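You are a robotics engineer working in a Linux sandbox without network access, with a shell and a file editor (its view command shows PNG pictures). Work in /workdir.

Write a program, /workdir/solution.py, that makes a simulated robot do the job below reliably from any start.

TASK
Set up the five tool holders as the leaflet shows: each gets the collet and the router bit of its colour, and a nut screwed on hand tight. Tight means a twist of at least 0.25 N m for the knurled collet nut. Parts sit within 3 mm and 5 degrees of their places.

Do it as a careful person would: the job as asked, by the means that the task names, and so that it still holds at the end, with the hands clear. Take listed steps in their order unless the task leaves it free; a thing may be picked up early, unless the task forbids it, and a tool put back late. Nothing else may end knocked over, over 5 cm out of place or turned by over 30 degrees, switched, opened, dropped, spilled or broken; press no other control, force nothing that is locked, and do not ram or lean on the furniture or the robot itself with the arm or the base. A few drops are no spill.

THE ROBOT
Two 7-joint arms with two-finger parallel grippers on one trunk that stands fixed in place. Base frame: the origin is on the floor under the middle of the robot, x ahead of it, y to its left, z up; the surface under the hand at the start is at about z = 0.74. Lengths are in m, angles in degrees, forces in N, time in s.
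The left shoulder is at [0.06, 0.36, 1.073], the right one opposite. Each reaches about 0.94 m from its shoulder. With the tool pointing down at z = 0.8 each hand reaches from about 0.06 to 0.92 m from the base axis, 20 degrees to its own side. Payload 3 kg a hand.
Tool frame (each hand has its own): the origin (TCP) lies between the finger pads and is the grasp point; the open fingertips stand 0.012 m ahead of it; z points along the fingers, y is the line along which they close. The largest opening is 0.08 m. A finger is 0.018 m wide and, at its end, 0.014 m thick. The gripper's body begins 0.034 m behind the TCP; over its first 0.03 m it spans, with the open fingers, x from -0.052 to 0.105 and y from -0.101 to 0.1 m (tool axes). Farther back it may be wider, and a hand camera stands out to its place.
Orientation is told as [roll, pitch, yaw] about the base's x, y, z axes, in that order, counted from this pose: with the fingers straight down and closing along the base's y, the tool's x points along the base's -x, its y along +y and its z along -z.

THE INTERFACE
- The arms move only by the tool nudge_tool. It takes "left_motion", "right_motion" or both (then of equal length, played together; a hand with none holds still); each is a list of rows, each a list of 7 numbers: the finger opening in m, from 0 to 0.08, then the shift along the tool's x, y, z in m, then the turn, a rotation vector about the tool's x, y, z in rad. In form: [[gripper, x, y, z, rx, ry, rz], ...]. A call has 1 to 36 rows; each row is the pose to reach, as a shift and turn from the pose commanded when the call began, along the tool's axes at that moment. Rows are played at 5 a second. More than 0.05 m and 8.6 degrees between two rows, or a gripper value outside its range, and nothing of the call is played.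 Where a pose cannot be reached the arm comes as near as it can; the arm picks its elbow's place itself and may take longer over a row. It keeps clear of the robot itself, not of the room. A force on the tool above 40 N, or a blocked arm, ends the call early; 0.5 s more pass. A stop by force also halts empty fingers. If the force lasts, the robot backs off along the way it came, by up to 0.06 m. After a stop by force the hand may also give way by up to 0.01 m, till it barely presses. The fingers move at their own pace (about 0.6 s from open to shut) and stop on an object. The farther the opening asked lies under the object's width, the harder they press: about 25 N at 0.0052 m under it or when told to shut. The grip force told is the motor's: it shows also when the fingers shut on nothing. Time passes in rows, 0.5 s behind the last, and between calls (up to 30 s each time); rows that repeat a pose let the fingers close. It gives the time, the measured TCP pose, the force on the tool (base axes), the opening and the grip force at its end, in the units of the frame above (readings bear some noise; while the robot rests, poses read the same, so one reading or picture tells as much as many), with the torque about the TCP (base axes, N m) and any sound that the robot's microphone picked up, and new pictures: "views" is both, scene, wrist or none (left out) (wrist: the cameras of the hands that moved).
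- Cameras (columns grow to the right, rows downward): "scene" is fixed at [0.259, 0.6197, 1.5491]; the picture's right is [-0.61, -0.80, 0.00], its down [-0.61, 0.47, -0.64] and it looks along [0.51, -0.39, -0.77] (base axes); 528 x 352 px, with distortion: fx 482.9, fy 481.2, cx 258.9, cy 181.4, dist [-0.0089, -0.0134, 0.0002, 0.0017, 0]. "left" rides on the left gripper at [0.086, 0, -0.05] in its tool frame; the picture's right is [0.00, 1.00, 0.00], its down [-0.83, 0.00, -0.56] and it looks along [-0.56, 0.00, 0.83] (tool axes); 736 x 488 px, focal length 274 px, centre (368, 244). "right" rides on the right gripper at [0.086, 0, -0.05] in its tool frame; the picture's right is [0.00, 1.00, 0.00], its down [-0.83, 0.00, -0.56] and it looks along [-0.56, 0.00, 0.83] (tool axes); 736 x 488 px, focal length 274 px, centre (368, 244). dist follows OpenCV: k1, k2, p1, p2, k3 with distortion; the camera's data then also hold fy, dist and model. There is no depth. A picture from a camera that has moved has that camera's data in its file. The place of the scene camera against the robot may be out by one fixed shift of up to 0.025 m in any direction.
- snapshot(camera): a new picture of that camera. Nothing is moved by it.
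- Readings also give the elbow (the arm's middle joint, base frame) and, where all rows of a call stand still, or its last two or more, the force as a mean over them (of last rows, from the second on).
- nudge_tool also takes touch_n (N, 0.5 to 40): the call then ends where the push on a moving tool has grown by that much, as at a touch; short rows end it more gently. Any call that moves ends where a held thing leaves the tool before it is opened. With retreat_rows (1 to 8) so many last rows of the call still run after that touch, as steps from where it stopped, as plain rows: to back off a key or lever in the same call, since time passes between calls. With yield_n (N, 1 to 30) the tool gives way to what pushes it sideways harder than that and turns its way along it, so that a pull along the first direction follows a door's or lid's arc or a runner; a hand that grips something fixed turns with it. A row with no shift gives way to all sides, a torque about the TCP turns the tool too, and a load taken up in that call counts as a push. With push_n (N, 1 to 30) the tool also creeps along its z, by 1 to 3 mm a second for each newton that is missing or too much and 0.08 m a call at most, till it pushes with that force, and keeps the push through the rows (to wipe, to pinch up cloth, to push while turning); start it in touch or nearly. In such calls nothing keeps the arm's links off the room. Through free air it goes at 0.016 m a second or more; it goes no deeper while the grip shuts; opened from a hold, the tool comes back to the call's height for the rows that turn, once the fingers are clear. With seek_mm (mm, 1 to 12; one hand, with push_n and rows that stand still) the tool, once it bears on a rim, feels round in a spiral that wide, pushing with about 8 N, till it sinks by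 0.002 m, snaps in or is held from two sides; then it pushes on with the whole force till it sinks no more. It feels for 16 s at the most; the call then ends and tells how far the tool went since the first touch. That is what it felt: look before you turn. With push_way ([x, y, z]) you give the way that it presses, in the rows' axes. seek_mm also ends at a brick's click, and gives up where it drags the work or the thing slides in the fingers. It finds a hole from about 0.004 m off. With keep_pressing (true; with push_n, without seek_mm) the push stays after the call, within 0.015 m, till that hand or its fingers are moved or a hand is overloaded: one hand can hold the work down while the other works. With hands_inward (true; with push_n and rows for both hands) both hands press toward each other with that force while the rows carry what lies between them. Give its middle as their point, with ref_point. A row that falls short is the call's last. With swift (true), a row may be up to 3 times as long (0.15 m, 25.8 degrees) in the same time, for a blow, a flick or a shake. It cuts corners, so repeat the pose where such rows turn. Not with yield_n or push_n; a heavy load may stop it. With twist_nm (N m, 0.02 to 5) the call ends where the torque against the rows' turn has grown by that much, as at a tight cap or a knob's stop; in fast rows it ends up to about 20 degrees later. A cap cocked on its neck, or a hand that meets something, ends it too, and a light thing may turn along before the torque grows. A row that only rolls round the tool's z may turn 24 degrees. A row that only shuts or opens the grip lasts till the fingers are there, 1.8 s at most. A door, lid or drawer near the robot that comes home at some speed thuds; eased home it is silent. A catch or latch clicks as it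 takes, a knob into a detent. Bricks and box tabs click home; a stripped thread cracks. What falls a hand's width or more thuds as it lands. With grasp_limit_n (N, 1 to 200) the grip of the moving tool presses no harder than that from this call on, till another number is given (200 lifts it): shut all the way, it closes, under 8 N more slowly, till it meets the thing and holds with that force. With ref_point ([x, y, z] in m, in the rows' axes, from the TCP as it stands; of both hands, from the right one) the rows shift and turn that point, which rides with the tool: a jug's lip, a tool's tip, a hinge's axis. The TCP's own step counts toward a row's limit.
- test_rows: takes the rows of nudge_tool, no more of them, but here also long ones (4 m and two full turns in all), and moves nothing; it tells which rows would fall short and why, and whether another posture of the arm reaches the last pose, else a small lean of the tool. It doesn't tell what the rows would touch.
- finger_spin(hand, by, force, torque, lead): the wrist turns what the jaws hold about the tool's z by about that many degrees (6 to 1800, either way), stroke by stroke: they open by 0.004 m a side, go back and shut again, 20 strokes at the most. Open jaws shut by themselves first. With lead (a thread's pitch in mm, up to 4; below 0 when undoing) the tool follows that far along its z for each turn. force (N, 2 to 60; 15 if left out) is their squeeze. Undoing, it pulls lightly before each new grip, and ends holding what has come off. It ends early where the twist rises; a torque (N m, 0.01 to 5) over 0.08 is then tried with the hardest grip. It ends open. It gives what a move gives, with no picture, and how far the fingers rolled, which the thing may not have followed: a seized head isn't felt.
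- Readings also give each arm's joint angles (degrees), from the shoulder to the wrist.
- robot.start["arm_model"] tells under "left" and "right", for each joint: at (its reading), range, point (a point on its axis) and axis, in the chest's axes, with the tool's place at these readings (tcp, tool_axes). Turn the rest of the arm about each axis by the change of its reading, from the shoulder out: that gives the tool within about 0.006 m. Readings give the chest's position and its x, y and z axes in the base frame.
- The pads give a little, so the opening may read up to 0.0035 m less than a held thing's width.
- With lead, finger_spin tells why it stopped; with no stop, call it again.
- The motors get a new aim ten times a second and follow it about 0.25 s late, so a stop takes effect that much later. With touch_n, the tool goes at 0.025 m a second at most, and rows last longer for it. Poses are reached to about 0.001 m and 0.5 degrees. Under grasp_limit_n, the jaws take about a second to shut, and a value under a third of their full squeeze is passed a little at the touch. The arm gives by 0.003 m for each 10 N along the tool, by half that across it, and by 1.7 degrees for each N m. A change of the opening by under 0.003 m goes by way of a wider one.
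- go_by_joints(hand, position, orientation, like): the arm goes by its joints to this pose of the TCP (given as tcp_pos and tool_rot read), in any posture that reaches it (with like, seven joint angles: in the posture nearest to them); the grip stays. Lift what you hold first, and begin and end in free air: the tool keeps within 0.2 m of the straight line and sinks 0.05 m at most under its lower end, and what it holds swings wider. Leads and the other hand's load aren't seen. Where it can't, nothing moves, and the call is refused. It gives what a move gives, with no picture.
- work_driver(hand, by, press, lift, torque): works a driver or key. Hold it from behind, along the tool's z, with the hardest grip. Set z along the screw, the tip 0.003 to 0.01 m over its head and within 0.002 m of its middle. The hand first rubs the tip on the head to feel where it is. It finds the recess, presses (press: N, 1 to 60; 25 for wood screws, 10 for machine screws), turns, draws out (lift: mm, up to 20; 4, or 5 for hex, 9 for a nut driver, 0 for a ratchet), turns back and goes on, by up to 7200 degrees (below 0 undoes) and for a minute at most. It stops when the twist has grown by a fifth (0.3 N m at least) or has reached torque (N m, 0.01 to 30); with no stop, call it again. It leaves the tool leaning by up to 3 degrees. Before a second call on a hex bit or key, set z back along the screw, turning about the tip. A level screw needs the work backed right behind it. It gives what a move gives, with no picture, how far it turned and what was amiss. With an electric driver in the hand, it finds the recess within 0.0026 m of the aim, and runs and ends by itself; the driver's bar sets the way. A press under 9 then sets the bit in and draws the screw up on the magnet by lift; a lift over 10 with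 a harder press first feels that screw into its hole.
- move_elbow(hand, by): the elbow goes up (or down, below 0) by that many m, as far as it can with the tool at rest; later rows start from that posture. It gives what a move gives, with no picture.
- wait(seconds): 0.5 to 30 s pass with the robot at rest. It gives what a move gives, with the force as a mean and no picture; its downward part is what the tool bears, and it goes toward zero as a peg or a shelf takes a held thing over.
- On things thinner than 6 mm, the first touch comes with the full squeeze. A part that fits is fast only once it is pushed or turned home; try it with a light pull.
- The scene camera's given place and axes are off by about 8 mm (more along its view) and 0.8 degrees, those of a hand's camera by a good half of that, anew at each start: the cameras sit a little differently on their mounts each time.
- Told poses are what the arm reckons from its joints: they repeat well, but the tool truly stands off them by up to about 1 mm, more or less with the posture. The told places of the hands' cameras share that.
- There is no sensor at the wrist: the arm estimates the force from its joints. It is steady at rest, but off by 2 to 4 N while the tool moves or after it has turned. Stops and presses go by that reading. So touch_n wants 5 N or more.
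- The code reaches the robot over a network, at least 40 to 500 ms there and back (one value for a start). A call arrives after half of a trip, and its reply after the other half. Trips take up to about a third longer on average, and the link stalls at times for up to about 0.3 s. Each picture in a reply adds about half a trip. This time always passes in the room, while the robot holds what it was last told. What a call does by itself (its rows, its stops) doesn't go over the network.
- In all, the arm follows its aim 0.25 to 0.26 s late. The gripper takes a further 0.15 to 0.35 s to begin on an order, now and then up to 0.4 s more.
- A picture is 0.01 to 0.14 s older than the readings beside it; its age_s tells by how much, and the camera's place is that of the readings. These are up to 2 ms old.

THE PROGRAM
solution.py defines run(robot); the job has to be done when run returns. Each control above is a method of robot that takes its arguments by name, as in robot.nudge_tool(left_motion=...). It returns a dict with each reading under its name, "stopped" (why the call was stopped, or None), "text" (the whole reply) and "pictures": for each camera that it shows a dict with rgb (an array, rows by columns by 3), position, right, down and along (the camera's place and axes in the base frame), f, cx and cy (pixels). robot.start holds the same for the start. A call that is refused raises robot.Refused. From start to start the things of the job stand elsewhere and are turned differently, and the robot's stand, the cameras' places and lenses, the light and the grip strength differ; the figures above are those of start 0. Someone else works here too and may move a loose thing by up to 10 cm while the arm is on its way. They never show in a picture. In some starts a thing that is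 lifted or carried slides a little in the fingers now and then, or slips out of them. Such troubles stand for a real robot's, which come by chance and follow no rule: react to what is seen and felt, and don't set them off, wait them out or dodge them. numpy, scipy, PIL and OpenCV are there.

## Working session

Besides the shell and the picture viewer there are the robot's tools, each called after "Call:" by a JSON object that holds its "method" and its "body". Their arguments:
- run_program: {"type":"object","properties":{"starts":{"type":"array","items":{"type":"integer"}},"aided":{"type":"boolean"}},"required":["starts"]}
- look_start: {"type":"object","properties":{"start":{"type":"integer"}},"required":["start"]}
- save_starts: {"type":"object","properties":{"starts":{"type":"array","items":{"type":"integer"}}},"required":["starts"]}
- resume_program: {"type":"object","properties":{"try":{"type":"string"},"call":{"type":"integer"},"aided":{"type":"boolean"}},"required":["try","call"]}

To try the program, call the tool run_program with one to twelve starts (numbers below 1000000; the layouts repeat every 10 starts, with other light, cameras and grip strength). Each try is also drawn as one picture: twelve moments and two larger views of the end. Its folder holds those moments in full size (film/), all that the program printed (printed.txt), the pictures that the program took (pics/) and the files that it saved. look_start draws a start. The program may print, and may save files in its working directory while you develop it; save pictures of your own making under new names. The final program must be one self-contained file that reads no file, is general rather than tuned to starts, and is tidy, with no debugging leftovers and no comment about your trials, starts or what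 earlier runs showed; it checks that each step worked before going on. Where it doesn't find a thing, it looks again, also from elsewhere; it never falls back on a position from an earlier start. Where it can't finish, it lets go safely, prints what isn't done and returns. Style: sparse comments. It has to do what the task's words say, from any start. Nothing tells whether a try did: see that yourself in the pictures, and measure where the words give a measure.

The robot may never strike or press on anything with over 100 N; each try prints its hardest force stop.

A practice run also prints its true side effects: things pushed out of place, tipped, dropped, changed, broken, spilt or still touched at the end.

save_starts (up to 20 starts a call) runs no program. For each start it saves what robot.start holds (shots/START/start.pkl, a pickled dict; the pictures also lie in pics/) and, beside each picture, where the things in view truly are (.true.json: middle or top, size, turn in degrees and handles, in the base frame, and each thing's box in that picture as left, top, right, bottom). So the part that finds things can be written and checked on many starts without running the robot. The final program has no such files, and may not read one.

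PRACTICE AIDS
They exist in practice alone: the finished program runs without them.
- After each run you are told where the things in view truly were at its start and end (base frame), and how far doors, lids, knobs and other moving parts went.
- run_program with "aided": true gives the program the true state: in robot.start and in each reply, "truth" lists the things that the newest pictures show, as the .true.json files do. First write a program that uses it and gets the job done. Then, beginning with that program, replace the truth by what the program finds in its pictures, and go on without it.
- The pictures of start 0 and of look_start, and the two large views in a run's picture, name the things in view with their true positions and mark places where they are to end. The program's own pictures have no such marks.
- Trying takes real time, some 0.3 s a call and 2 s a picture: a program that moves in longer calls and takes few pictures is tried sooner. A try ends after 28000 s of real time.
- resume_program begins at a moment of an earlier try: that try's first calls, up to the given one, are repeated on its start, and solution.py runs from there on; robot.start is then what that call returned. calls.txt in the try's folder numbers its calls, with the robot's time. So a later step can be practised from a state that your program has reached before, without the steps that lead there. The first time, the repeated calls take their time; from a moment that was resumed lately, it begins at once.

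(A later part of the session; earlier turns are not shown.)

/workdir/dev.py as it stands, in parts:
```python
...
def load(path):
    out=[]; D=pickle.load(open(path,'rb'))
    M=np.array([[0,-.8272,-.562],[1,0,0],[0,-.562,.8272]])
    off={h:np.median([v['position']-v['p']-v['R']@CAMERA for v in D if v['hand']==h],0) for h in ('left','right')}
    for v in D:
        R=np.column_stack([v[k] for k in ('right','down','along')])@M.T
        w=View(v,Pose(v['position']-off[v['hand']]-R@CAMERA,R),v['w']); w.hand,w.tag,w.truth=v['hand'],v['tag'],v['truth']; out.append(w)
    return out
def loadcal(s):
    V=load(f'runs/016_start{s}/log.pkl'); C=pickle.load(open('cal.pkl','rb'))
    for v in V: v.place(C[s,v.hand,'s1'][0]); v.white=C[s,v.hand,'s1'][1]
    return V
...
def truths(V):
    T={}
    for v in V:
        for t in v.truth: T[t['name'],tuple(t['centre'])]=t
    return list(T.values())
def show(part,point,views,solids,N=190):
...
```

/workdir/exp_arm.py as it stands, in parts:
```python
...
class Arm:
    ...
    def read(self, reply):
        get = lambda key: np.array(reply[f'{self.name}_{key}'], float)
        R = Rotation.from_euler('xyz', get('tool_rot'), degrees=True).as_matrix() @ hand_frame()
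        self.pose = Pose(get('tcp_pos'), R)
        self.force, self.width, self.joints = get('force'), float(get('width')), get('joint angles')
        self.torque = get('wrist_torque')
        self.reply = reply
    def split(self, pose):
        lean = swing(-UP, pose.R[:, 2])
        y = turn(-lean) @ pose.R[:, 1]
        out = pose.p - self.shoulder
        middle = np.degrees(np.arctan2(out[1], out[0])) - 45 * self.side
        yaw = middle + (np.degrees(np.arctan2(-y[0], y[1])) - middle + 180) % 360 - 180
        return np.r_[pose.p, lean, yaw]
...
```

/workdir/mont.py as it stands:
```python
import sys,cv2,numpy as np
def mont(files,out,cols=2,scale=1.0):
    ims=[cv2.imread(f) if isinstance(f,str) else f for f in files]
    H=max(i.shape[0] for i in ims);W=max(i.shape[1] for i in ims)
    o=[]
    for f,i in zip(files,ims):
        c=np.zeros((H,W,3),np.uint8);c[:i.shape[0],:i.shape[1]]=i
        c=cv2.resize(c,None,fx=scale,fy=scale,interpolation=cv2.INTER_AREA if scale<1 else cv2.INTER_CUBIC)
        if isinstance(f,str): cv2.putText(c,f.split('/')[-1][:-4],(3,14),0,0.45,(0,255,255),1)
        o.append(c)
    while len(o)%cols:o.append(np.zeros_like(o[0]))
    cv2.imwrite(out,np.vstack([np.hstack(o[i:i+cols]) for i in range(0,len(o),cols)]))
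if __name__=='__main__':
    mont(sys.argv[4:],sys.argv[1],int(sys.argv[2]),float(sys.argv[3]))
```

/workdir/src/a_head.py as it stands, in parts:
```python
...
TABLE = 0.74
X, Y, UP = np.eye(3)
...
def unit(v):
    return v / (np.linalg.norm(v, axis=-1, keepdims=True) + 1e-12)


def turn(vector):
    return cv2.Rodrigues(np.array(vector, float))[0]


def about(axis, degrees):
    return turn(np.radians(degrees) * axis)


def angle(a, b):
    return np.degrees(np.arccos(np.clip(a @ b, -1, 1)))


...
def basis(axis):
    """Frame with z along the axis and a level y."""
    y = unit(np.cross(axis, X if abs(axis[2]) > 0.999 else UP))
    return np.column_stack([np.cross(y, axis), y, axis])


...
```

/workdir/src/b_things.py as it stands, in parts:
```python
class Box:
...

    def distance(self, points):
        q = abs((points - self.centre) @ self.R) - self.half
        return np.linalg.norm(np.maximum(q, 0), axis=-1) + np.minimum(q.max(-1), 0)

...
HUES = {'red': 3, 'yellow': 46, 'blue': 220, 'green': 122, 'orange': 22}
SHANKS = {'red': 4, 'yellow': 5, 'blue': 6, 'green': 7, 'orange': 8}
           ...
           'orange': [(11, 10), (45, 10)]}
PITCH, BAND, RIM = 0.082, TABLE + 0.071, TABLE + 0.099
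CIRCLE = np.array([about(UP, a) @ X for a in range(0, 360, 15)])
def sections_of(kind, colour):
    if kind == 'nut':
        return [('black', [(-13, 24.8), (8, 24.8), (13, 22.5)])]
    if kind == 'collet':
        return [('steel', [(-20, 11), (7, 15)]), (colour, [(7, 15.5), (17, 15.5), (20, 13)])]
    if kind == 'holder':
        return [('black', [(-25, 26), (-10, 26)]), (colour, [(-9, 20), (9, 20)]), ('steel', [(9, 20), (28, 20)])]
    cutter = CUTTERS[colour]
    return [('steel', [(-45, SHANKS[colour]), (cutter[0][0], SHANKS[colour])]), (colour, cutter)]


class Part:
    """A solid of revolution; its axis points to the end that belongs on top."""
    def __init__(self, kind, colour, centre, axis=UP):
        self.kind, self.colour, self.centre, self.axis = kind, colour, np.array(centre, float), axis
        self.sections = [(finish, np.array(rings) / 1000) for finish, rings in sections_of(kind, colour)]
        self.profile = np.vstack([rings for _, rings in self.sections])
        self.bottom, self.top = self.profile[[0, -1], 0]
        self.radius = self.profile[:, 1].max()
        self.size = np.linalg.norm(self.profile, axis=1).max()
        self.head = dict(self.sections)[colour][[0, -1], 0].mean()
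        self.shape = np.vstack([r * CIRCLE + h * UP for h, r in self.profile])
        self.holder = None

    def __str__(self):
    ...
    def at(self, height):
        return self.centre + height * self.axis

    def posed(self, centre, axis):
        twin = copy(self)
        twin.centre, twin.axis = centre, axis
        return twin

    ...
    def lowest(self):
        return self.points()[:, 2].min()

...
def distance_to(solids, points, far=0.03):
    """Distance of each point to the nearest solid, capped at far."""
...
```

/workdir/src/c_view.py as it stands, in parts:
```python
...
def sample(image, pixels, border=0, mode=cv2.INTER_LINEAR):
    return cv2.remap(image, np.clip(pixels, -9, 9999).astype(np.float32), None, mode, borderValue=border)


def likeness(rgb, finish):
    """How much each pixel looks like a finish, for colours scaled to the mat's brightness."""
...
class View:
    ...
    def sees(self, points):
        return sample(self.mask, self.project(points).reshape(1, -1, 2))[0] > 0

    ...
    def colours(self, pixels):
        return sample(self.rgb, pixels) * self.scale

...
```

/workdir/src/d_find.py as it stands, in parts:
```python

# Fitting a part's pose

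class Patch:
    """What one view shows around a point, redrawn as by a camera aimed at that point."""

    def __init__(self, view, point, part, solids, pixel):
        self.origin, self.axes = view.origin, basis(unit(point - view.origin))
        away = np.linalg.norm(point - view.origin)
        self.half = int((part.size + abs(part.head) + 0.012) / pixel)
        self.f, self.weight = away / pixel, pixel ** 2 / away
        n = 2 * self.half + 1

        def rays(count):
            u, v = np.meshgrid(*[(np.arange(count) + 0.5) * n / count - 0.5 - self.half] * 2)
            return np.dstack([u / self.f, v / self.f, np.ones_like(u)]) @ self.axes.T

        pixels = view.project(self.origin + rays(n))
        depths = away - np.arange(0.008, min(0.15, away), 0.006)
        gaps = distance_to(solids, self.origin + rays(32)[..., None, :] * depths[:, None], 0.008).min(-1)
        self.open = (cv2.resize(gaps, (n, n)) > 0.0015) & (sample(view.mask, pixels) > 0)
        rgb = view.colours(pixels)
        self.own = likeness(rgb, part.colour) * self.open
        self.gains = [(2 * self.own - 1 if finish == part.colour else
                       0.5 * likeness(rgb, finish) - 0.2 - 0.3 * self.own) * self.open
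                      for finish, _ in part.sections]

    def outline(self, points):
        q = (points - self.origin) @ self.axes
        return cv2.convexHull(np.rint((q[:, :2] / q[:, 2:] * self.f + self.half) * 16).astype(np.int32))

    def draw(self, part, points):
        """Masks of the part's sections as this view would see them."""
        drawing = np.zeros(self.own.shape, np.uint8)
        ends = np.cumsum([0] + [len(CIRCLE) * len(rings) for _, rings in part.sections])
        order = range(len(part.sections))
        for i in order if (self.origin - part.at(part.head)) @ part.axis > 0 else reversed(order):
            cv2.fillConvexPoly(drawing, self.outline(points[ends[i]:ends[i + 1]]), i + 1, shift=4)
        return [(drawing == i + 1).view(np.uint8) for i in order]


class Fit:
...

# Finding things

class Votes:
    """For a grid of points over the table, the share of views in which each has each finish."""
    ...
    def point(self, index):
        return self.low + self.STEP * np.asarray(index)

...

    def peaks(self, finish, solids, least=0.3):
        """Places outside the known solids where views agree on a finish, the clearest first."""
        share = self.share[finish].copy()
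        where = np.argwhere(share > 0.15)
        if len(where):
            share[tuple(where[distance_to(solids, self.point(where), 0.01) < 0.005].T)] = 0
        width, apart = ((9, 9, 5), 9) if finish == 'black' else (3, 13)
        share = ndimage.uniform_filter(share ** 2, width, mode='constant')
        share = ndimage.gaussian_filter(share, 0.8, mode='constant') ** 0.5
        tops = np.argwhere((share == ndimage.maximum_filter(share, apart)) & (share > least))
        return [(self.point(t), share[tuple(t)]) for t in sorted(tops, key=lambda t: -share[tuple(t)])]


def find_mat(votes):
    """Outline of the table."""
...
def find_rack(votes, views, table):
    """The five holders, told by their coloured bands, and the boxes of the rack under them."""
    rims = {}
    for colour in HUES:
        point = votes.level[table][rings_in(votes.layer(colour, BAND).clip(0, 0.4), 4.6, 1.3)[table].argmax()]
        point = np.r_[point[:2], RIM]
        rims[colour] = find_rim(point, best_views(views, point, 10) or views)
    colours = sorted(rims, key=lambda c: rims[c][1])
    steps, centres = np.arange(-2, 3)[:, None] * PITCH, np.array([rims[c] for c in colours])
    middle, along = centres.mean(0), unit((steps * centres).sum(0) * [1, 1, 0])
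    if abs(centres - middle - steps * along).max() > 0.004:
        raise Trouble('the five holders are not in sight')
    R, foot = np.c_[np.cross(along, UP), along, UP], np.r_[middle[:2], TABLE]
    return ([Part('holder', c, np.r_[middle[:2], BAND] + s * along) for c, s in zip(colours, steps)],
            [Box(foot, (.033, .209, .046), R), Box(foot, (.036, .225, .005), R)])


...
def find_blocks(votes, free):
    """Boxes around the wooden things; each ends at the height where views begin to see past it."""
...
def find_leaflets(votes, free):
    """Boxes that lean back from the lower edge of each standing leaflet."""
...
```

View /workdir/v/a.png

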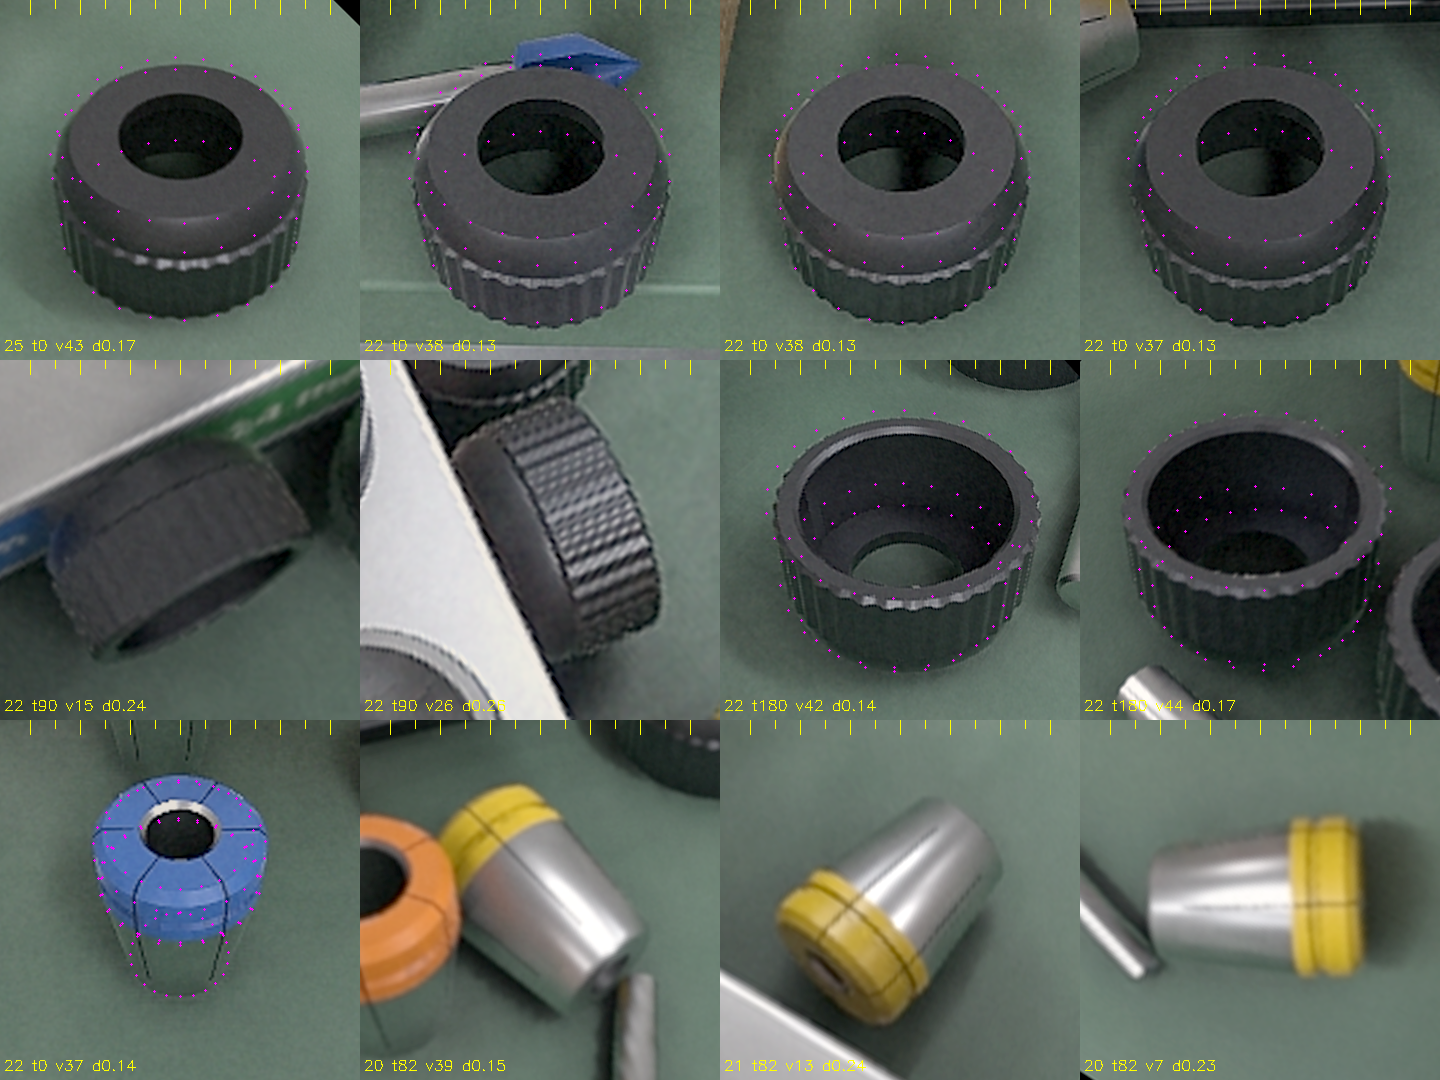

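```bash
cd /workdir && export OPENBLAS_NUM_THREADS=1; python - <<'EOF'
s=open('src/b_things.py').read()
s=s.replace("[(-13, 24.8), (8, 24.8), (13, 22.5)]","[(-13, 24.8), (3, 24.8), (8, 23.6), (13, 21)]")
s=s.replace("""        self.holder = None
""","""        bore = SHANKS.get(colour, 0) + 1
        self.bores = np.array({'nut': (20, 11.6), 'collet': (bore, bore)}.get(kind, (0, 0))) / 1000
        self.holder = None
""")
s=s.replace("""    def distance(self, points):
        d = points - self.centre
""","""    def resting(self, tilt):
        \"\"\"The part as it would lie on the table at that tilt.\"\"\"
        axis = about(unit(np.cross(UP, self.axis + 1e-6 * X)), tilt) @ UP
        twin = self.posed(self.at(self.head) - self.head * axis, axis)
        return twin.posed(twin.centre + (TABLE - twin.lowest()) * UP, axis)

    def distance(self, points):
        d = points - self.centre
""")
s=s.replace("PITCH, BAND, RIM","REST_TILTS = {'collet': (0, 82, 180), 'bit': (88,), 'nut': (0, 90, 180)}\nPITCH, BAND, RIM")
open('src/b_things.py','w').write(s)

s=open('src/a_head.py').read()
s=s.replace('''def turn(vector):''','''def cross(a, b):
    return np.array([a[1] * b[2] - a[2] * b[1], a[2] * b[0] - a[0] * b[2], a[0] * b[1] - a[1] * b[0]])


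def turn(vector):''').replace('np.cross(','cross(')
open('src/a_head.py','w').write(s)

s=open('src/d_find.py').read()
b=s.index("# Finding things")
s='''

# Fitting a part's pose

class Patch:
    """What one view shows around a point, redrawn as by a camera aimed at that point."""

    def __init__(self, view, point, part, solids, pixel):
        self.origin, self.axes = view.origin, basis(unit(point - view.origin))
        away = np.linalg.norm(point - view.origin)
        self.half = int((part.size + abs(part.head) + 0.014) / pixel)
        self.f, self.pixel, self.weight = away / pixel, pixel, 1 / away
        n = 2 * self.half + 1

        def rays(count):
            u, v = np.meshgrid(*[(np.arange(count) + 0.5) * n / count - 0.5 - self.half] * 2)
            return np.dstack([u / self.f, v / self.f, np.ones_like(u)]) @ self.axes.T

        pixels = view.project(self.origin + rays(n))
        depths = away - np.arange(0.008, min(0.15, away), 0.006)
        gaps = distance_to(solids, self.origin + rays(32)[..., None, :] * depths[:, None], 0.008).min(-1)
        self.open = (cv2.resize(gaps, (n, n)) > 0.0015) & (sample(view.mask, pixels) > 0)
        rgb = view.colours(pixels)
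        self.own = likeness(rgb, part.colour) * self.open
        steel = cv2.morphologyEx(likeness(rgb, 'steel'), cv2.MORPH_TOPHAT, np.ones((int(0.028 / pixel),) * 2))
        self.gains = [(2 * self.own - 1 if finish == part.colour else 0.35 * steel - 0.1 - 0.3 * self.own)
                      * self.open for finish, _ in part.sections]
        smooth = cv2.GaussianBlur(np.log(rgb + 0.15), (0, 0), 1.0)
        dx, dy = (cv2.Sobel(smooth, -1, *order, scale=1 / 8) for order in ((1, 0), (0, 1)))
        strength = (dx * dx + dy * dy).mean(-1) + 0.04 ** 2
        self.edges = np.dstack([(dy * dy - dx * dx).mean(-1), -2 * (dx * dy).mean(-1)])
        self.edges *= (self.open * 2.5 / strength ** 0.8)[..., None].astype(np.float32)

    def project(self, points):
        q = (points - self.origin) @ self.axes
        return q[..., :2] / q[..., 2:] * self.f + self.half

    def draw(self, part, points):
        """Masks of the part's sections as this view would see them."""
        drawing = np.zeros(self.own.shape, np.uint8)
        pixels = np.rint(self.project(points) * 16).astype(np.int32)
        ends = np.cumsum([0] + [len(CIRCLE) * len(rings) for _, rings in part.sections])
        order = range(len(part.sections))
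        for i in order if (self.origin - part.at(part.head)) @ part.axis > 0 else reversed(order):
            cv2.fillConvexPoly(drawing, cv2.convexHull(pixels[ends[i]:ends[i + 1]]), i + 1, shift=4)
        return [(drawing == i + 1).view(np.uint8) for i in order]

    def lines(self, part):
        """Pieces of the part's outline and of the rings on its visible end, as pairs of pixels."""
        points = self.project(part.points()).astype(np.float32)
        if part.kind == 'bit':
            side = unit(cross(part.axis, self.origin - part.centre))
            return self.project(np.array([[part.at(h) + s * r * side for h, r in part.profile[:2]] for s in (1, -1)]))
        loops = [cv2.convexHull(points)[:, 0]]
        for end, sign in ((0, -1), (-1, 1)):
            height, radius = part.profile[end]
            if sign * unit(self.origin - part.at(height)) @ part.axis > 0.25:
                circle = CIRCLE @ basis(part.axis).T
                loops.append(self.project(part.at(height) + part.bores[end] * circle))
        return np.vstack([np.stack([loop, np.roll(loop, 1, 0)], 1) for loop in loops])

    def score(self, part, points):
        area = sum(cv2.mean(gain, mask)[0] * cv2.countNonZero(mask)
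                   for gain, mask in zip(self.gains, self.draw(part, points)))
        lines = self.lines(part)
        way = lines[:, 1] - lines[:, 0]
        along = np.linspace(0, 1, 41 if part.kind == 'bit' else 11)[1::2, None]
        found = sample(self.edges, lines[:, :1] + along * way[:, None]).mean(1)
        dx, dy = way.T
        length = ((found[:, 0] * (dx * dx - dy * dy) + found[:, 1] * 2 * dx * dy) / (np.hypot(dx, dy) + 1e-6)).sum()
        return 1e4 * self.pixel * (area * self.pixel * (0.4 if part.kind == 'nut' else 1) + 0.002 * length)


class Fit:
    """Compares poses of a part with what several views show near a point."""

    def __init__(self, part, point, views, solids, pixel=0.0006):
        self.patches = [Patch(view, point, part, solids, pixel) for view in views]
        self.weights = np.array([p.weight for p in self.patches]) / sum(p.weight for p in self.patches)

    def score(self, part):
        points = part.points()
        sunk = max(0, TABLE - points[:, 2].min() - 0.002)
        return self.weights @ [patch.score(part, points) for patch in self.patches] - sunk / 0.004

    def quality(self, part):
        """Share of the part's outline that has its colour, less the share of a rim around it that has."""
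        points, k = part.points(), [finish for finish, _ in part.sections].index(part.colour)
        sums = np.zeros((2, 2))
        for patch in self.patches:
            inside = patch.draw(part, points)[k]
            rim = cv2.dilate(inside, np.ones((15, 15))) - cv2.dilate(inside, np.ones((5, 5)))
            sums += [[(patch.own * m).sum(), (patch.open * m).sum() + 40] for m in (inside, rim)]
        return sums[0, 0] / sums[0, 1] - sums[1, 0] / sums[1, 1]

    def refine(self, part, freedom, step=0.002, rounds=300):
        """Best pose nearby; freedom names which of x, y, z, t(ilt) and h(eading) may change."""
        head, sideways = part.at(part.head), basis(part.axis)[:, :2]
        free = np.eye(5)[['xyzth'.index(name) for name in freedom]] * step

        def pose(x):
            x = x @ free
            axis = unit(part.axis + sideways @ x[3:] * 50)
            return part.posed(head + x[:3] - part.head * axis, axis)

        simplex = np.vstack([np.zeros(len(free)), np.eye(len(free)) - 0.3])
        return pose(minimize(lambda x: -self.score(pose(x)), simplex[0], method='Nelder-Mead',
                             options=dict(initial_simplex=simplex, xatol=0.04, fatol=1, maxfev=rounds)).x)


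def best_views(views, point, count):
    """Near and steep views of a point, from directions that differ."""
    usable = [v for v in views if v.sees(point + 0.012 * CIRCLE[::6]).all() and unit(v.origin - point)[2] > 0.5]
    chosen = []

    def cost(view):
        way = view.origin - point
        apart = min([angle(unit(way), unit(c.origin - point)) for c in chosen] + [40])
        return np.linalg.norm(way) / unit(way)[2] ** 0.5 * (2 - apart / 40)

    while usable and len(chosen) < count:
        chosen.append(min(usable, key=cost))
        usable.remove(chosen[-1])
    return chosen


def directions(step):
    for tilt in range(0, 181, step):
        for heading in np.linspace(0, 360, int(360 / step * np.sin(np.radians(tilt))) + 1, endpoint=False):
            yield about(UP, heading) @ about(Y, tilt) @ UP


def fit_part(part, point, views, solids):
    """Pose of a part whose coloured section is near a point, however it lies; with its score and quality."""
    fit, rough = Fit(part, point, views, solids), Fit(part, point, views, solids, pixel=0.0014)
    upright = rough.refine(part.posed(point - part.head * UP, UP), 'xyz', 0.003, 60)
    head = (point + upright.at(part.head)) / 2
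    starts = []
    for guess in sorted((part.posed(head - part.head * a, a) for a in directions(18)), key=rough.score)[::-1]:
        if len(starts) < 2 and all(abs(guess.axis @ s.axis) < 0.75 for s in starts):
            starts.append(rough.refine(guess, 'xyzth', 0.003, 90))
    best = max(starts, key=rough.score)
    flipped = rough.refine(best.posed(best.at(2 * part.head), -best.axis), 'xyzth', 0.003, 90)
    options = [(1.0, fit.refine(max(best, flipped, key=rough.score), 'xyzth', rounds=200)),
               (1.06, fit.refine(upright, 'xyz'))]
    for pose, tilt in product((upright, best, flipped), REST_TILTS[part.kind]):
        rest = pose.resting(tilt)
        if np.linalg.norm(rest.at(part.head) - pose.at(part.head)) < 0.007 and (
                angle(rest.axis, pose.axis) < 20 or pose is upright and tilt == 180):
            options.append((1.08, fit.refine(rest, 'xyh' if tilt % 180 else 'xy')))
    best = max(options, key=lambda option: option[0] * fit.score(option[1]))[1]
    return best, fit.score(best), fit.quality(best)


'''+s[b:]
open('src/d_find.py','w').write(s)
EOF
cat > t16.py <<'EOF'
from dev import *
S=pickle.load(open('scene.pkl','rb'))
for s in map(int,sys.argv[2:]):
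  for tag in sys.argv[1].split(','):
    V=[v for v in loadcal(s) if v.tag==tag]; T=[t for t in truths(V) if t['name'].endswith(('collet','nut','bit'))]
    mat,H,rack,B,L,pk=S[s,tag]; t0=time.time(); got=[]; E={}
    print('==',s,tag)
    for c,ps in pk.items():
        for p,q in ps[:8]:
            if q<(.62 if c=='black' else .42): continue
            vs=best_views(V,p,4)
            if not vs: continue
            t=min(T,key=lambda t:np.linalg.norm(t['centre']-p)+.03*((c=='black')!=('nut' in t['name']))); line=f"{c[:3]} {q:.2f} "
            real=np.linalg.norm(t['centre']-p)<.045
            line+=(t['name'][-6:]+f" {t['tilt']:3.0f} z{t['centre'][2]}" if real else f'NONE {p}')
            F=[fit_part(Part(k,c,p),p,vs,H+rack+B+L) for k in (['nut'] if c=='black' else ['collet','bit'])]
            for b,sc,ql in F:
                line+=f" | {b.kind[0]} {sc:.1f} {ql:.2f} t{b.tilt():.0f}"+(f" {((b.centre-t['centre'])*1e3).round(1)}" if t['name'].endswith(b.kind) else '')
            b,sc,ql=max(F,key=lambda f:f[1]); t=min([t for t in T if t['name'].endswith(b.kind)],key=lambda t:np.linalg.norm(t['centre']-b.centre))
            if np.linalg.norm(b.centre-t['centre'])<.003 and abs(b.tilt()-t['tilt'])<4: got.append(t); E.setdefault(b.kind,[]).append([*(b.centre-t['centre'])*1e3,sc,ql])
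            else: print(line)
    for t in T:
        if t not in got and t['centre'][2]>.7: print('  missed',t['name'],t['centre'],t['tilt'])
    print({k:(len(e),np.mean(e,0)[:3].round(1).tolist(),abs(np.array(e)[:,:2]).max().round(1).item(),np.min(e,0)[3:].round(2).tolist()) for k,e in E.items()},round(time.time()-t0))
EOF
python t16.py s1,s2 20 21 22 23 > /tmp/a.txt & python t16.py s1,s2 25 28 29 > /tmp/b.txt; wait; cat /tmp/a.txt /tmp/b.txt
```

```text
== 20 s1
red 0.78 er bit   0 z0.793 | c -0.6 0.41 t101 | b 1.4 0.67 t2 [-0.   0.3  4. ]
blu 0.89 er bit   0 z0.793 | c 0.5 0.56 t108 | b 1.6 0.70 t9 [0.6 2.5 2.6]
ora 0.57 NONE [ 0.8   -0.516  0.76 ] | c -0.5 0.27 t72 | b -0.3 0.25 t162
ora 0.56 NONE [ 0.836 -0.516  0.756] | c -1.6 0.13 t164 | b -0.4 0.15 t0
bla 0.66 NONE [0.996 0.488 0.876] | n 6.2 0.48 t118
  missed spiral router bit [0.691, -0.12, 0.793] 0
  missed pointed router bit [0.604, -0.115, 0.793] 0
{'collet': (5, [-0.4, 0.1, 0.5], 1.2, [4.44, 0.68]), 'bit': (3, [0.3, 0.3, 1.2], 0.9, [1.64, 0.62]), 'nut': (5, [-0.1, 0.1, 0.0], 0.7, [8.8, 0.68])} 41
== 20 s2
red 0.83 er bit  88 z0.746 | c 0.6 0.51 t81 | b 0.0 0.00 t27 [-124.9   42.    55.1]
yel 0.77 er bit  88 z0.747 | c 0.8 0.47 t86 | b 0.1 0.00 t0 [ -64.  -109.1  108. ]
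ora 0.65 NONE [ 0.796 -0.516  0.76 ] | c 0.1 0.27 t74 | b 0.9 0.29 t0
ora 0.64 NONE [ 0.832 -0.52   0.748] | c -1.3 0.18 t144 | b 0.6 0.24 t0
  missed spiral router bit [0.55, 0.209, 0.746] 88
  missed ball nose router bit [0.655, 0.005, 0.747] 88
{'collet': (5, [-0.5, 0.1, 0.6], 1.3, [4.53, 0.68]), 'bit': (2, [-0.8, 0.1, 0.6], 1.3, [4.26, 0.62]), 'nut': (5, [-0.1, 0.1, 0.0], 0.7, [8.71, 0.68])} 40
== 21 s1
red 0.78 er bit   0 z0.793 | c -0.8 0.38 t107 | b 1.3 0.65 t0 [ 0.8 -0.5  4.2]
red 0.51 NONE [0.568 0.628 0.848] | c 6.7 0.41 t0 [-85.  145.4 129.2] | b 2.3 0.25 t47
gre 0.77 collet   0 z0.76 | c 1.8 0.47 t37 [ 1.  -8.5  0.6] | b 0.0 0.00 t162
ora 0.58 NONE [ 0.8   -0.568  0.756] | c -1.2 0.26 t78 | b -0.8 0.23 t167
ora 0.53 NONE [ 0.836 -0.572  0.756] | c -1.5 0.15 t176 | b -1.1 0.27 t171
ora 0.44 NONE [ 0.796 -0.608  0.76 ] | c 0.0 0.00 t0 | b 0.1 0.00 t66
  missed spiral router bit [0.664, -0.159, 0.793] 0
  missed collet [0.613, 0.468, 0.76] 0
{'collet': (4, [0.1, 0.6, -0.1], 1.3, [6.58, 0.77]), 'bit': (4, [0.5, -1.2, 1.0], 1.6, [1.64, 0.67]), 'nut': (5, [1.0, 0.1, -0.4], 1.8, [10.91, 0.84])} 42
== 21 s2
red 0.50 NONE [0.568 0.632 0.848] | c 2.5 0.36 t55 [-151.7  276.9   82.8] | b 1.8 0.30 t44
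red 0.49 NONE [0.556 0.628 0.888] | c 7.6 0.56 t52 [-203.1  223.2  176.2] | b 11.0 0.56 t77
gre 0.68 er bit  88 z0.749 | c 0.9 0.44 t93 | b 0.0 0.00 t0 [-111.7  -92.1  203. ]
ora 0.59 NONE [ 0.8   -0.568  0.756] | c -1.5 0.25 t105 | b -0.9 0.24 t167
ora 0.51 NONE [ 0.836 -0.568  0.756] | c -1.3 0.20 t145 | b -1.2 0.18 t170
  missed pointed router bit [0.63, -0.099, 0.748] 87
  missed dovetail router bit [0.637, 0.091, 0.749] 88
{'collet': (5, [0.7, 1.5, 0.2], 2.1, [3.95, 0.61]), 'bit': (1, [0.3, 0.7, 0.4], 0.7, [4.81, 0.84]), 'nut': (5, [0.9, 0.6, -0.3], 2.0, [10.81, 0.65])} 34
== 22 s1
red 0.77 er bit   0 z0.793 | c -0.3 0.44 t103 | b 1.7 0.69 t1 [-0.6  2.3  5. ]
red 0.53 NONE [0.564 0.628 0.868] | c 11.9 0.86 t69 [-50.   49.5 203.4] | b 12.6 0.74 t114
yel 0.59 NONE [0.552 0.532 0.888] | c 0.1 0.38 t74 [-28.7  25.1 124. ] | b 0.7 0.30 t21
ora 0.51 NONE [ 0.8   -0.564  0.756] | c -1.8 0.10 t168 | b -1.3 0.17 t168
ora 0.45 NONE [ 0.836 -0.568  0.756] | c -1.5 0.15 t179 | b -1.4 0.23 t166
  missed spiral router bit [0.728, -0.202, 0.793] 0
{'collet': (5, [-1.0, -0.8, 1.3], 2.0, [4.58, 0.64]), 'bit': (4, [0.1, 1.1, 1.2], 1.7, [1.8, 0.7]), 'nut': (5, [-0.6, 0.4, 1.0], 1.6, [9.72, 0.71])} 57
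== 22 s2
red 0.74 er bit  88 z0.745 | c 0.2 0.41 t86 | b 0.0 0.00 t93 [ -93.3 -167.4  151.7]
red 0.53 NONE [0.564 0.628 0.868] | c 8.5 0.55 t62 [-112.3  333.2  180. ] | b 12.0 0.72 t106
yel 0.85 collet   0 z0.76 | c 7.9 0.81 t0 [-1.2 -0.1  2.8] | b 2.0 0.41 t66
blu 0.64 collet  82 z0.754 | c 2.9 0.67 t110 [ 0.4 -3.8  7.3] | b 1.1 0.39 t131
gre 0.67 er bit  89 z0.796 | c 2.5 0.58 t105 | b 2.9 0.63 t100 [-2.9  2.8  5.4]
ora 0.52 NONE [ 0.8   -0.568  0.756] | c -1.7 0.23 t97 | b -1.1 0.19 t166
ora 0.43 NONE [ 0.836 -0.564  0.76 ] | c -1.4 0.18 t144 | b -1.8 0.20 t163
bla 0.92 et nut 180 z0.753 | n 9.6 0.57 t180 [3.8 0.7 0. ]
  missed spiral router bit [0.667, -0.066, 0.745] 88
  missed collet [0.65, 0.119, 0.76] 0
  missed collet [0.666, 0.219, 0.754] 82
  missed dovetail router bit [0.714, -0.021, 0.796] 89
  missed knurled collet nut [0.638, 0.188, 0.753] 180
{'collet': (3, [-1.1, -0.8, 2.0], 1.5, [4.55, 0.65]), 'bit': (3, [-0.1, 0.6, 0.3], 1.2, [2.35, 0.77]), 'nut': (4, [-0.5, 0.6, 0.6], 1.5, [7.07, 0.63])} 65
== 23 s1
red 0.74 er bit   0 z0.793 | c -1.1 0.38 t101 | b 1.3 0.65 t1 [-1.   1.   3.5]
blu 0.86 er bit   0 z0.793 | c 0.4 0.55 t113 | b 1.4 0.67 t10 [1.1 3.4 2.2]
ora 0.63 NONE [ 0.848 -0.516  0.756] | c -1.1 0.24 t81 | b 0.0 0.00 t151 [  53.5 -453.4   81.6]
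ora 0.58 NONE [ 0.884 -0.516  0.756] | c -0.9 0.26 t87 | b -0.3 0.25 t0 [  22.7 -401.2   59.5]
ora 0.53 NONE [ 0.884 -0.556  0.76 ] | c -1.4 0.19 t155 | b 0.0 0.00 t109 [ -64.  -283.1   65.7]
  missed spiral router bit [0.711, -0.166, 0.793] 0
  missed pointed router bit [0.627, -0.14, 0.793] 0
{'collet': (5, [-0.1, 0.1, 1.4], 0.5, [3.87, 0.64]), 'bit': (3, [-0.6, 0.2, 1.2], 1.0, [2.44, 0.71]), 'nut': (5, [0.1, 0.1, 0.0], 0.7, [10.96, 0.85])} 56
== 23 s2
red 0.81 er bit  88 z0.746 | c 0.7 0.50 t87 | b 0.1 0.00 t158 [-103.3   18.   133.6]
ora 0.63 NONE [ 0.852 -0.52   0.748] | c -1.3 0.13 t97 | b -0.9 0.29 t174 [  54.5 -328.9    8.7]
ora 0.58 NONE [ 0.884 -0.516  0.76 ] | c -1.0 0.29 t89 | b -1.8 0.11 t173 [  82.1 -343.    18.5]
ora 0.55 NONE [ 0.884 -0.556  0.76 ] | c -1.5 0.17 t157 | b 0.0 0.00 t89 [ -61.1 -302.3   50.3]
ora 0.55 NONE [ 0.848 -0.556  0.756] | c -1.0 0.07 t93 | b -0.2 0.27 t169 [  54.1 -335.1   17.9]
  missed spiral router bit [0.867, -0.018, 0.746] 88
  missed knurled collet nut [1.273, -0.513, 0.764] 90
{'collet': (5, [-0.2, 0.3, 1.0], 0.7, [3.72, 0.63]), 'bit': (3, [-0.2, 0.2, -0.3], 1.4, [4.67, 0.68]), 'nut': (3, [0.1, 0.2, 0.0], 0.5, [11.14, 0.83])} 50
== 25 s1
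red 0.75 er bit   0 z0.793 | c -0.3 0.47 t108 | b 1.3 0.66 t1 [-1.3  1.3  3. ]
red 0.50 NONE [ 0.932 -0.664  0.78 ] | c -0.1 0.03 t154 | b -0.1 0.41 t159
red 0.43 NONE [0.852 0.72  0.808] | c 0.6 0.47 t67 [157.4  91.3  42.8] | b 0.7 0.40 t103
red 0.42 NONE [0.8   0.736 0.78 ] | c -1.7 0.12 t133 [ 95.2 125.2  24.2] | b 0.6 0.44 t54
blu 0.87 er bit   0 z0.793 | c 0.5 0.56 t106 | b 1.2 0.64 t11 [ 3.  -3.6 -0.3]
gre 0.88 er bit   0 z0.793 | c 0.8 0.58 t88 | b 1.4 0.61 t2 [-0.5  1.   3.9]
ora 0.72 NONE [ 0.796 -0.468  0.756] | c -0.3 0.30 t70 | b 1.4 0.36 t44
ora 0.68 NONE [ 0.832 -0.468  0.756] | c -0.7 0.25 t80 | b 0.7 0.33 t39
ora 0.56 NONE [ 0.836 -0.504  0.756] | c 0.1 0.22 t72 | b -0.9 0.27 t168
  missed spiral router bit [0.703, -0.078, 0.793] 0
  missed pointed router bit [0.615, -0.078, 0.793] 0
  missed dovetail router bit [0.659, -0.078, 0.793] 0
{'collet': (5, [-0.5, 0.1, 0.5], 1.0, [4.02, 0.63]), 'bit': (2, [-0.8, 0.1, -0.2], 1.0, [2.43, 0.8]), 'nut': (5, [-0.2, 0.5, 0.0], 1.0, [10.11, 0.78])} 49
== 25 s2
red 0.51 NONE [ 0.932 -0.664  0.78 ] | c -0.0 0.05 t153 | b -0.2 0.40 t160
red 0.44 NONE [0.852 0.72  0.808] | c 0.6 0.46 t62 [158.4  93.1  42.8] | b 0.7 0.40 t100
red 0.43 NONE [0.8   0.74  0.776] | c 0.0 0.00 t101 [280.9 235.9  -2.8] | b 0.0 0.00 t49
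blu 0.69 er bit  79 z0.754 | c 1.4 0.63 t111 | b 0.4 0.00 t161 [-68.2 -65.2 135.9]
ora 0.65 NONE [ 0.832 -0.468  0.756] | c -0.8 0.30 t82 | b 0.0 0.00 t139
ora 0.63 NONE [ 0.796 -0.468  0.76 ] | c -0.8 0.29 t72 | b 0.0 0.00 t130
ora 0.55 NONE [ 0.836 -0.504  0.756] | c -1.6 0.12 t169 | b -1.5 0.22 t168
  missed pointed router bit [0.762, -0.007, 0.754] 79
{'bit': (4, [-0.2, 0.3, 0.6], 0.9, [4.55, 0.81]), 'collet': (5, [-0.3, -0.1, 1.4], 0.6, [4.05, 0.63]), 'nut': (5, [0.1, 0.4, 0.0], 0.6, [10.6, 0.8])} 51
== 28 s1
red 0.74 er bit   0 z0.793 | c -0.8 0.37 t100 | b 1.3 0.62 t1 [ 0.7 -0.6  3.1]
blu 0.91 er bit   0 z0.793 | c 0.4 0.45 t94 | b 1.6 0.65 t154 [12.2 -2.6 50.9]
  missed spiral router bit [0.732, -0.295, 0.793] 0
  missed pointed router bit [0.644, -0.29, 0.793] 0
{'collet': (5, [0.5, 0.1, 1.1], 0.7, [4.09, 0.63]), 'bit': (3, [-0.1, -0.4, 1.0], 0.9, [1.97, 0.68]), 'nut': (5, [0.4, -0.1, 0.0], 1.0, [9.29, 0.64])} 32
== 28 s2
red 0.59 er bit  88 z0.746 | c 0.2 -0.00 t164 | b 0.2 -0.06 t159 [-58.5 -33.3  89. ]
blu 0.83 er bit  87 z0.749 | c 0.7 0.41 t98 | b 4.4 0.76 t94 [-2.3  1.6  2.1]
gre 0.77 er bit  87 z0.748 | c 0.1 0.45 t81 | b 3.7 0.62 t91 [0.5 1.  2.1]
  missed spiral router bit [0.796, -0.107, 0.746] 88
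  missed pointed router bit [0.627, 0.003, 0.749] 87
  missed dovetail router bit [0.555, -0.174, 0.748] 87
{'collet': (5, [0.4, 0.2, 1.1], 0.8, [3.43, 0.59]), 'bit': (2, [-0.1, -0.6, 0.4], 1.1, [2.45, 0.78]), 'nut': (5, [0.4, -0.2, 0.0], 0.8, [9.98, 0.7])} 37
== 29 s1
red 0.47 NONE [ 0.936 -0.664  0.776] | c 0.0 0.00 t100 | b 0.0 0.00 t0 [  80.6 -610.9   90.5]
red 0.44 NONE [0.856 0.72  0.812] | c 0.7 0.47 t64 [150.6  97.3  50.6] | b 0.7 0.40 t99
red 0.43 NONE [0.8   0.744 0.772] | c 0.0 0.00 t89 [228.8 165.4  -4. ] | b -0.5 0.24 t129
ora 0.63 NONE [ 0.796 -0.468  0.76 ] | c -1.0 0.22 t89 | b 0.0 0.00 t150
ora 0.60 NONE [ 0.836 -0.468  0.756] | c -0.9 0.21 t82 | b -0.3 0.19 t0 [  -1.  -437.5   61.8]
ora 0.53 NONE [ 0.836 -0.504  0.76 ] | c -1.7 0.14 t141 | b -1.6 0.17 t148
{'collet': (5, [1.0, 1.0, 1.4], 1.5, [4.98, 0.7]), 'bit': (5, [-0.3, 0.3, 0.4], 1.0, [1.15, 0.6]), 'nut': (5, [1.3, 0.9, 0.0], 1.7, [10.15, 0.76])} 74
== 29 s2
red 0.46 NONE [ 0.936 -0.664  0.776] | c -0.4 0.02 t143 | b 0.2 0.00 t0 [  88.6 -594.    66.3]
red 0.43 NONE [0.804 0.736 0.784] | c -1.5 0.27 t62 [104.3 120.   10.8] | b 0.2 0.37 t127
red 0.42 NONE [0.856 0.72  0.812] | c 0.4 0.44 t61 [150.4  97.1  49.5] | b 0.7 0.46 t49
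blu 0.79 er bit  87 z0.749 | c 0.0 0.00 t0 | b 0.0 0.00 t125 [ -50.4 -109.6  146.8]
ora 0.56 NONE [ 0.832 -0.468  0.76 ] | c -1.4 0.20 t148 | b -0.9 0.19 t0 [   6.4 -433.4   51.5]
ora 0.56 NONE [ 0.796 -0.464  0.76 ] | c -1.2 0.29 t77 | b 0.8 0.27 t49
ora 0.51 NONE [ 0.836 -0.504  0.756] | c -1.8 0.12 t168 | b -2.2 0.24 t167
ora 0.48 NONE [ 0.8   -0.504  0.756] | c -1.4 0.18 t0 | b 0.3 0.26 t0
  missed spiral router bit [0.545, 0.043, 0.746] 88
  missed ball nose router bit [0.656, -0.067, 0.747] 88
  missed pointed router bit [0.63, -0.046, 0.749] 87
{'collet': (5, [0.6, 1.3, 0.9], 1.6, [4.86, 0.7]), 'bit': (2, [0.4, 0.4, 0.6], 1.2, [4.56, 0.71]), 'nut': (5, [1.1, 1.1, 0.0], 1.8, [10.03, 0.75])} 72
```

```bash
cd /workdir && export OPENBLAS_NUM_THREADS=1; python - <<'EOF'
s=open('src/b_things.py').read()
s=s.replace("REST_TILTS = {'collet': (0, 82, 180), 'bit': (88,), 'nut': (0, 90, 180)}\n","""RESTS = {'collet': (0, 82, 180), 'bit': (0, 88), 'nut': (0, 90, 180)}
SEATS = {'collet': TABLE + 0.092, 'bit': TABLE + 0.117, 'nut': TABLE + 0.108}
""")
s=s.replace('''        """The part as it would lie on the table at that tilt."""''','''        """The part as it would rest at that tilt: on the table, or a bit upright in its block."""''')
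s=s.replace('''        return twin.posed(twin.centre + (TABLE - twin.lowest()) * UP, axis)''','''        floor = TABLE + 0.008 * (self.kind == 'bit' and tilt == 0)
        return twin.posed(twin.centre + (floor - twin.lowest()) * UP, axis)''')
open('src/b_things.py','w').write(s)
s=open('src/d_find.py').read()
s=s.replace('''        depths = away - np.arange(0.008, min(0.15, away), 0.006)
        gaps = distance_to(solids, self.origin + rays(32)[..., None, :] * depths[:, None], 0.008).min(-1)
''','''        along = self.origin + rays(32)[..., None, :] * (away - np.arange(-0.028, min(0.15, away), 0.006))[:, None]
        alike = [s for s in solids if isinstance(s, Part) and s.colour == part.colour and s.kind != 'holder']
        gaps = np.minimum(distance_to(solids, along[:, :, 6:], 0.008).min(-1),
                          distance_to(alike, along[:, :, :6], 0.008).min(-1))
''')
s=s.replace('''            x = x @ free
''','''            x = np.clip(x @ free, -0.012, 0.012)
''')
s=s.replace('''    upright = rough.refine(part.posed(point - part.head * UP, UP), 'xyz', 0.003, 60)
    head = (point + upright.at(part.head)) / 2
    starts = []
    for guess in sorted((part.posed(head - part.head * a, a) for a in directions(18)), key=rough.score)[::-1]:
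''','''    upright = rough.refine(part.posed(point - part.head * UP, UP), 'xyz', 0.003, 60)
    head = (point + upright.at(part.head)) / 2 if rough.score(upright) > 0 else point
    head[2] = max(head[2], TABLE + 0.008)
    starts = []
    for guess in sorted((part.posed(head - part.head * a, a) for a in directions(18)), key=rough.score)[::-1]:
''')
s=s.replace("angle(rest.axis, pose.axis) < 20 or pose is upright and tilt == 180):\n            options.append((1.08,","angle(rest.axis, pose.axis) < 20 or pose is upright and tilt == 180):\n            options.append((1.15,")
s=s.replace("if rough.score(upright) > 0 else point\n","if rough.score(upright) > 0 else point.copy()\n")
s=s.replace('''        """Places outside the known solids where views agree on a finish, the clearest first."""''','''        """Places on the table or near a known solid where views agree on a finish, the clearest first."""''')
s=s.replace("def peaks(self, finish, solids, least=0.3)","def peaks(self, finish, solids)")
s=s.replace('''            share[tuple(where[distance_to(solids, self.point(where), 0.01) < 0.005].T)] = 0
        width, apart = ((9, 9, 5), 9) if finish == 'black' else (3, 13)''','''            gaps = distance_to(solids, self.point(where), 0.075)
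            share[tuple(where[(gaps < 0.004) | (gaps > 0.07) & (where[:, 2] > 13)].T)] = 0
        width, apart, least = ((9, 9, 5), 9, 0.6) if finish == 'black' else (3, 11, 0.36)''')
s=s.replace("return [(self.point(t), share[tuple(t)]) for t in sorted","return [self.point(t) for t in sorted")
s+='''

class World:
    """What is known of the table and the things on it."""

    def __init__(self, views):
        votes = Votes(views)
        self.mat = find_mat(votes)
        self.table = self.mat.distance(votes.level) < -0.01
        self.holders, self.rack = find_rack(votes, views, self.table)
        self.others, self.parts = [], []
        self.update(views, votes)

    def solids(self, but=None):
        return [*self.holders, *self.rack, *self.others, *(p for p in self.parts if p is not but)]

    def missing(self, colour):
        kinds = [p.kind for p in self.parts if p.colour == colour]
        return ['nut'] * (len(kinds) < 5) if colour == 'black' else [k for k in ('collet', 'bit') if k not in kinds]

    def shows(self, part, views):
        """Whether the part is still where it was; its place is brought up to date."""
        views = best_views(views, part.at(part.head), 4)
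        if not views:
            return False
        fit = Fit(part, part.at(part.head), views, self.solids(part))
        found = fit.refine(part, 'xy')
        if fit.quality(found) < 0.45 or np.linalg.norm(found.centre - part.centre) > 0.006:
            return False
        part.centre = found.centre
        return True

    def update(self, views, votes):
        behind = self.table & (self.rack[0].distance(votes.level) > 0.04)
        self.others = [*find_blocks(votes, self.table), *find_leaflets(votes, behind)]
        self.parts = [p for p in self.parts if p.holder or p.tilt() < 1 and self.shows(p, views)]
        self.search(views, votes)

    def search(self, views, votes):
        """Adds those of the missing parts that the views show."""
        for colour in ('black', *HUES):
            tried = [np.zeros(3)]
            while self.missing(colour) and len(tried) < 10:
                points = [p for p in votes.peaks(colour, self.solids()) if self.mat.distance(p) < 0.02
                          and np.linalg.norm(p - tried, axis=1).min() > 0.015 and len(best_views(views, p, 2)) == 2]
                if not points:
                    break
                tried.append(points[0])
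                part, _, quality = max((fit_part(Part(kind, colour, points[0]), points[0],
                                                 best_views(views, points[0], 4), self.solids())
                                        for kind in self.missing(colour)), key=lambda found: found[1])
                if quality > (0.5 if colour == 'black' else 0.42) and self.bears(part):
                    self.parts.append(part)

    def bears(self, part):
        """Whether a part can be where it seems to be: it neither floats nor is sunk in the rack."""
        points = part.points()
        gap = min(part.lowest() - TABLE, distance_to(self.solids(part), (points + points[::-1, None]) / 2).min())
        return gap < 0.012 and distance_to(self.rack, part.at(part.head)[None]).min() > 0.003
'''
open('src/d_find.py','w').write(s)
EOF
cat >> dev.py <<'EOF'
def compare(parts,T,verbose=True,tol=.003):
    T=[t for t in T if t['name'].endswith(('collet','nut','bit'))]; got=[];E={}
    for b in parts:
        c=[t for t in T if t['name'].endswith(b.kind)]
        if not c: continue
        t=min(c,key=lambda t:np.linalg.norm(t['centre']-b.centre)); e=(b.centre-t['centre'])
        if np.linalg.norm(e)<.06: got.append(t)
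        if np.linalg.norm(e)<tol and abs(b.tilt()-t['tilt'])<4: E.setdefault(b.kind,[]).append(e*1e3)
        else: print('  off',b,b.centre.round(3),round(b.tilt()),'true',t['centre'],t['tilt'],(e*1e3).round(1))
    for t in T:
        if t not in got and t['centre'][2]>.7 and verbose: print('  missed',t['name'],t['centre'],t['tilt'])
    if verbose: print('  ',{k:(len(e),abs(np.array(e)[:,:2]).max().round(1).item()) for k,e in E.items()})
EOF
cat > t16.py <<'EOF'
from dev import *
for s in map(int,sys.argv[1:]):
    A=loadcal(s); V=[v for v in A if v.tag=='s1']; t0=time.time()
    W=World(V); print('==',s,round(time.time()-t0)); compare(W.parts,truths(V)); pickle.dump(W,open(f'/tmp/w{s}_1.pkl','wb'))
    V=[v for v in A if v.tag=='s2']; t0=time.time(); W.update(V,Votes(V)); print('--',round(time.time()-t0)); compare(W.parts,truths(V)); pickle.dump(W,open(f'/tmp/w{s}_2.pkl','wb'))
EOF
python t16.py 20 21 22 23 > /tmp/a.txt 2>&1 & python t16.py 25 28 29 > /tmp/b.txt 2>&1; wait; cat /tmp/a.txt /tmp/b.txt
```

```text
Traceback (most recent call last):
  File "/workdir/t16.py", line 4, in <module>
    W=World(V); print('==',s,round(time.time()-t0)); compare(W.parts,truths(V)); pickle.dump(W,open(f'/tmp/w{s}_1.pkl','wb'))
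  File "/workdir/src/d_find.py", line 282, in __init__
    self.update(views, votes)
    ~~~~~~~~~~~^^^^^^^^^^^^^^
  File "/workdir/src/d_find.py", line 307, in update
    self.search(views, votes)
    ~~~~~~~~~~~^^^^^^^^^^^^^^
  File "/workdir/src/d_find.py", line 319, in search
    part, _, quality = max((fit_part(Part(kind, colour, points[0]), points[0],
                       ~~~^^^^^^^^^^^^^^^^^^^^^^^^^^^^^^^^^^^^^^^^^^^^^^^^^^^^
  File "/workdir/src/d_find.py", line 319, in <genexpr>
    part, _, quality = max((fit_part(Part(kind, colour, points[0]), points[0],
                            ~~~~~~~~^^^^^^^^^^^^^^^^^^^^^^^^^^^^^^^^^^^^^^^^^^
  File "/workdir/src/d_find.py", line 149, in fit_part
    for pose, tilt in product((upright, best, flipped), REST_TILTS[part.kind]):
                                                        ^^^^^^^^^^
NameError: name 'REST_TILTS' is not defined
Traceback (most recent call last):
  File "/workdir/t16.py", line 4, in <module>
    W=World(V); print('==',s,round(time.time()-t0)); compare(W.parts,truths(V)); pickle.dump(W,open(f'/tmp/w{s}_1.pkl','wb'))
  File "/workdir/src/d_find.py", line 282, in __init__
    self.update(views, votes)
    ~~~~~~~~~~~^^^^^^^^^^^^^^
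  File "/workdir/src/d_find.py", line 307, in update
    self.search(views, votes)
    ~~~~~~~~~~~^^^^^^^^^^^^^^
  File "/workdir/src/d_find.py", line 319, in search
    part, _, quality = max((fit_part(Part(kind, colour, points[0]), points[0],
                       ~~~^^^^^^^^^^^^^^^^^^^^^^^^^^^^^^^^^^^^^^^^^^^^^^^^^^^^
  File "/workdir/src/d_find.py", line 319, in <genexpr>
    part, _, quality = max((fit_part(Part(kind, colour, points[0]), points[0],
                            ~~~~~~~~^^^^^^^^^^^^^^^^^^^^^^^^^^^^^^^^^^^^^^^^^^
  File "/workdir/src/d_find.py", line 149, in fit_part
    for pose, tilt in product((upright, best, flipped), REST_TILTS[part.kind]):
                                                        ^^^^^^^^^^
NameError: name 'REST_TILTS' is not defined
```

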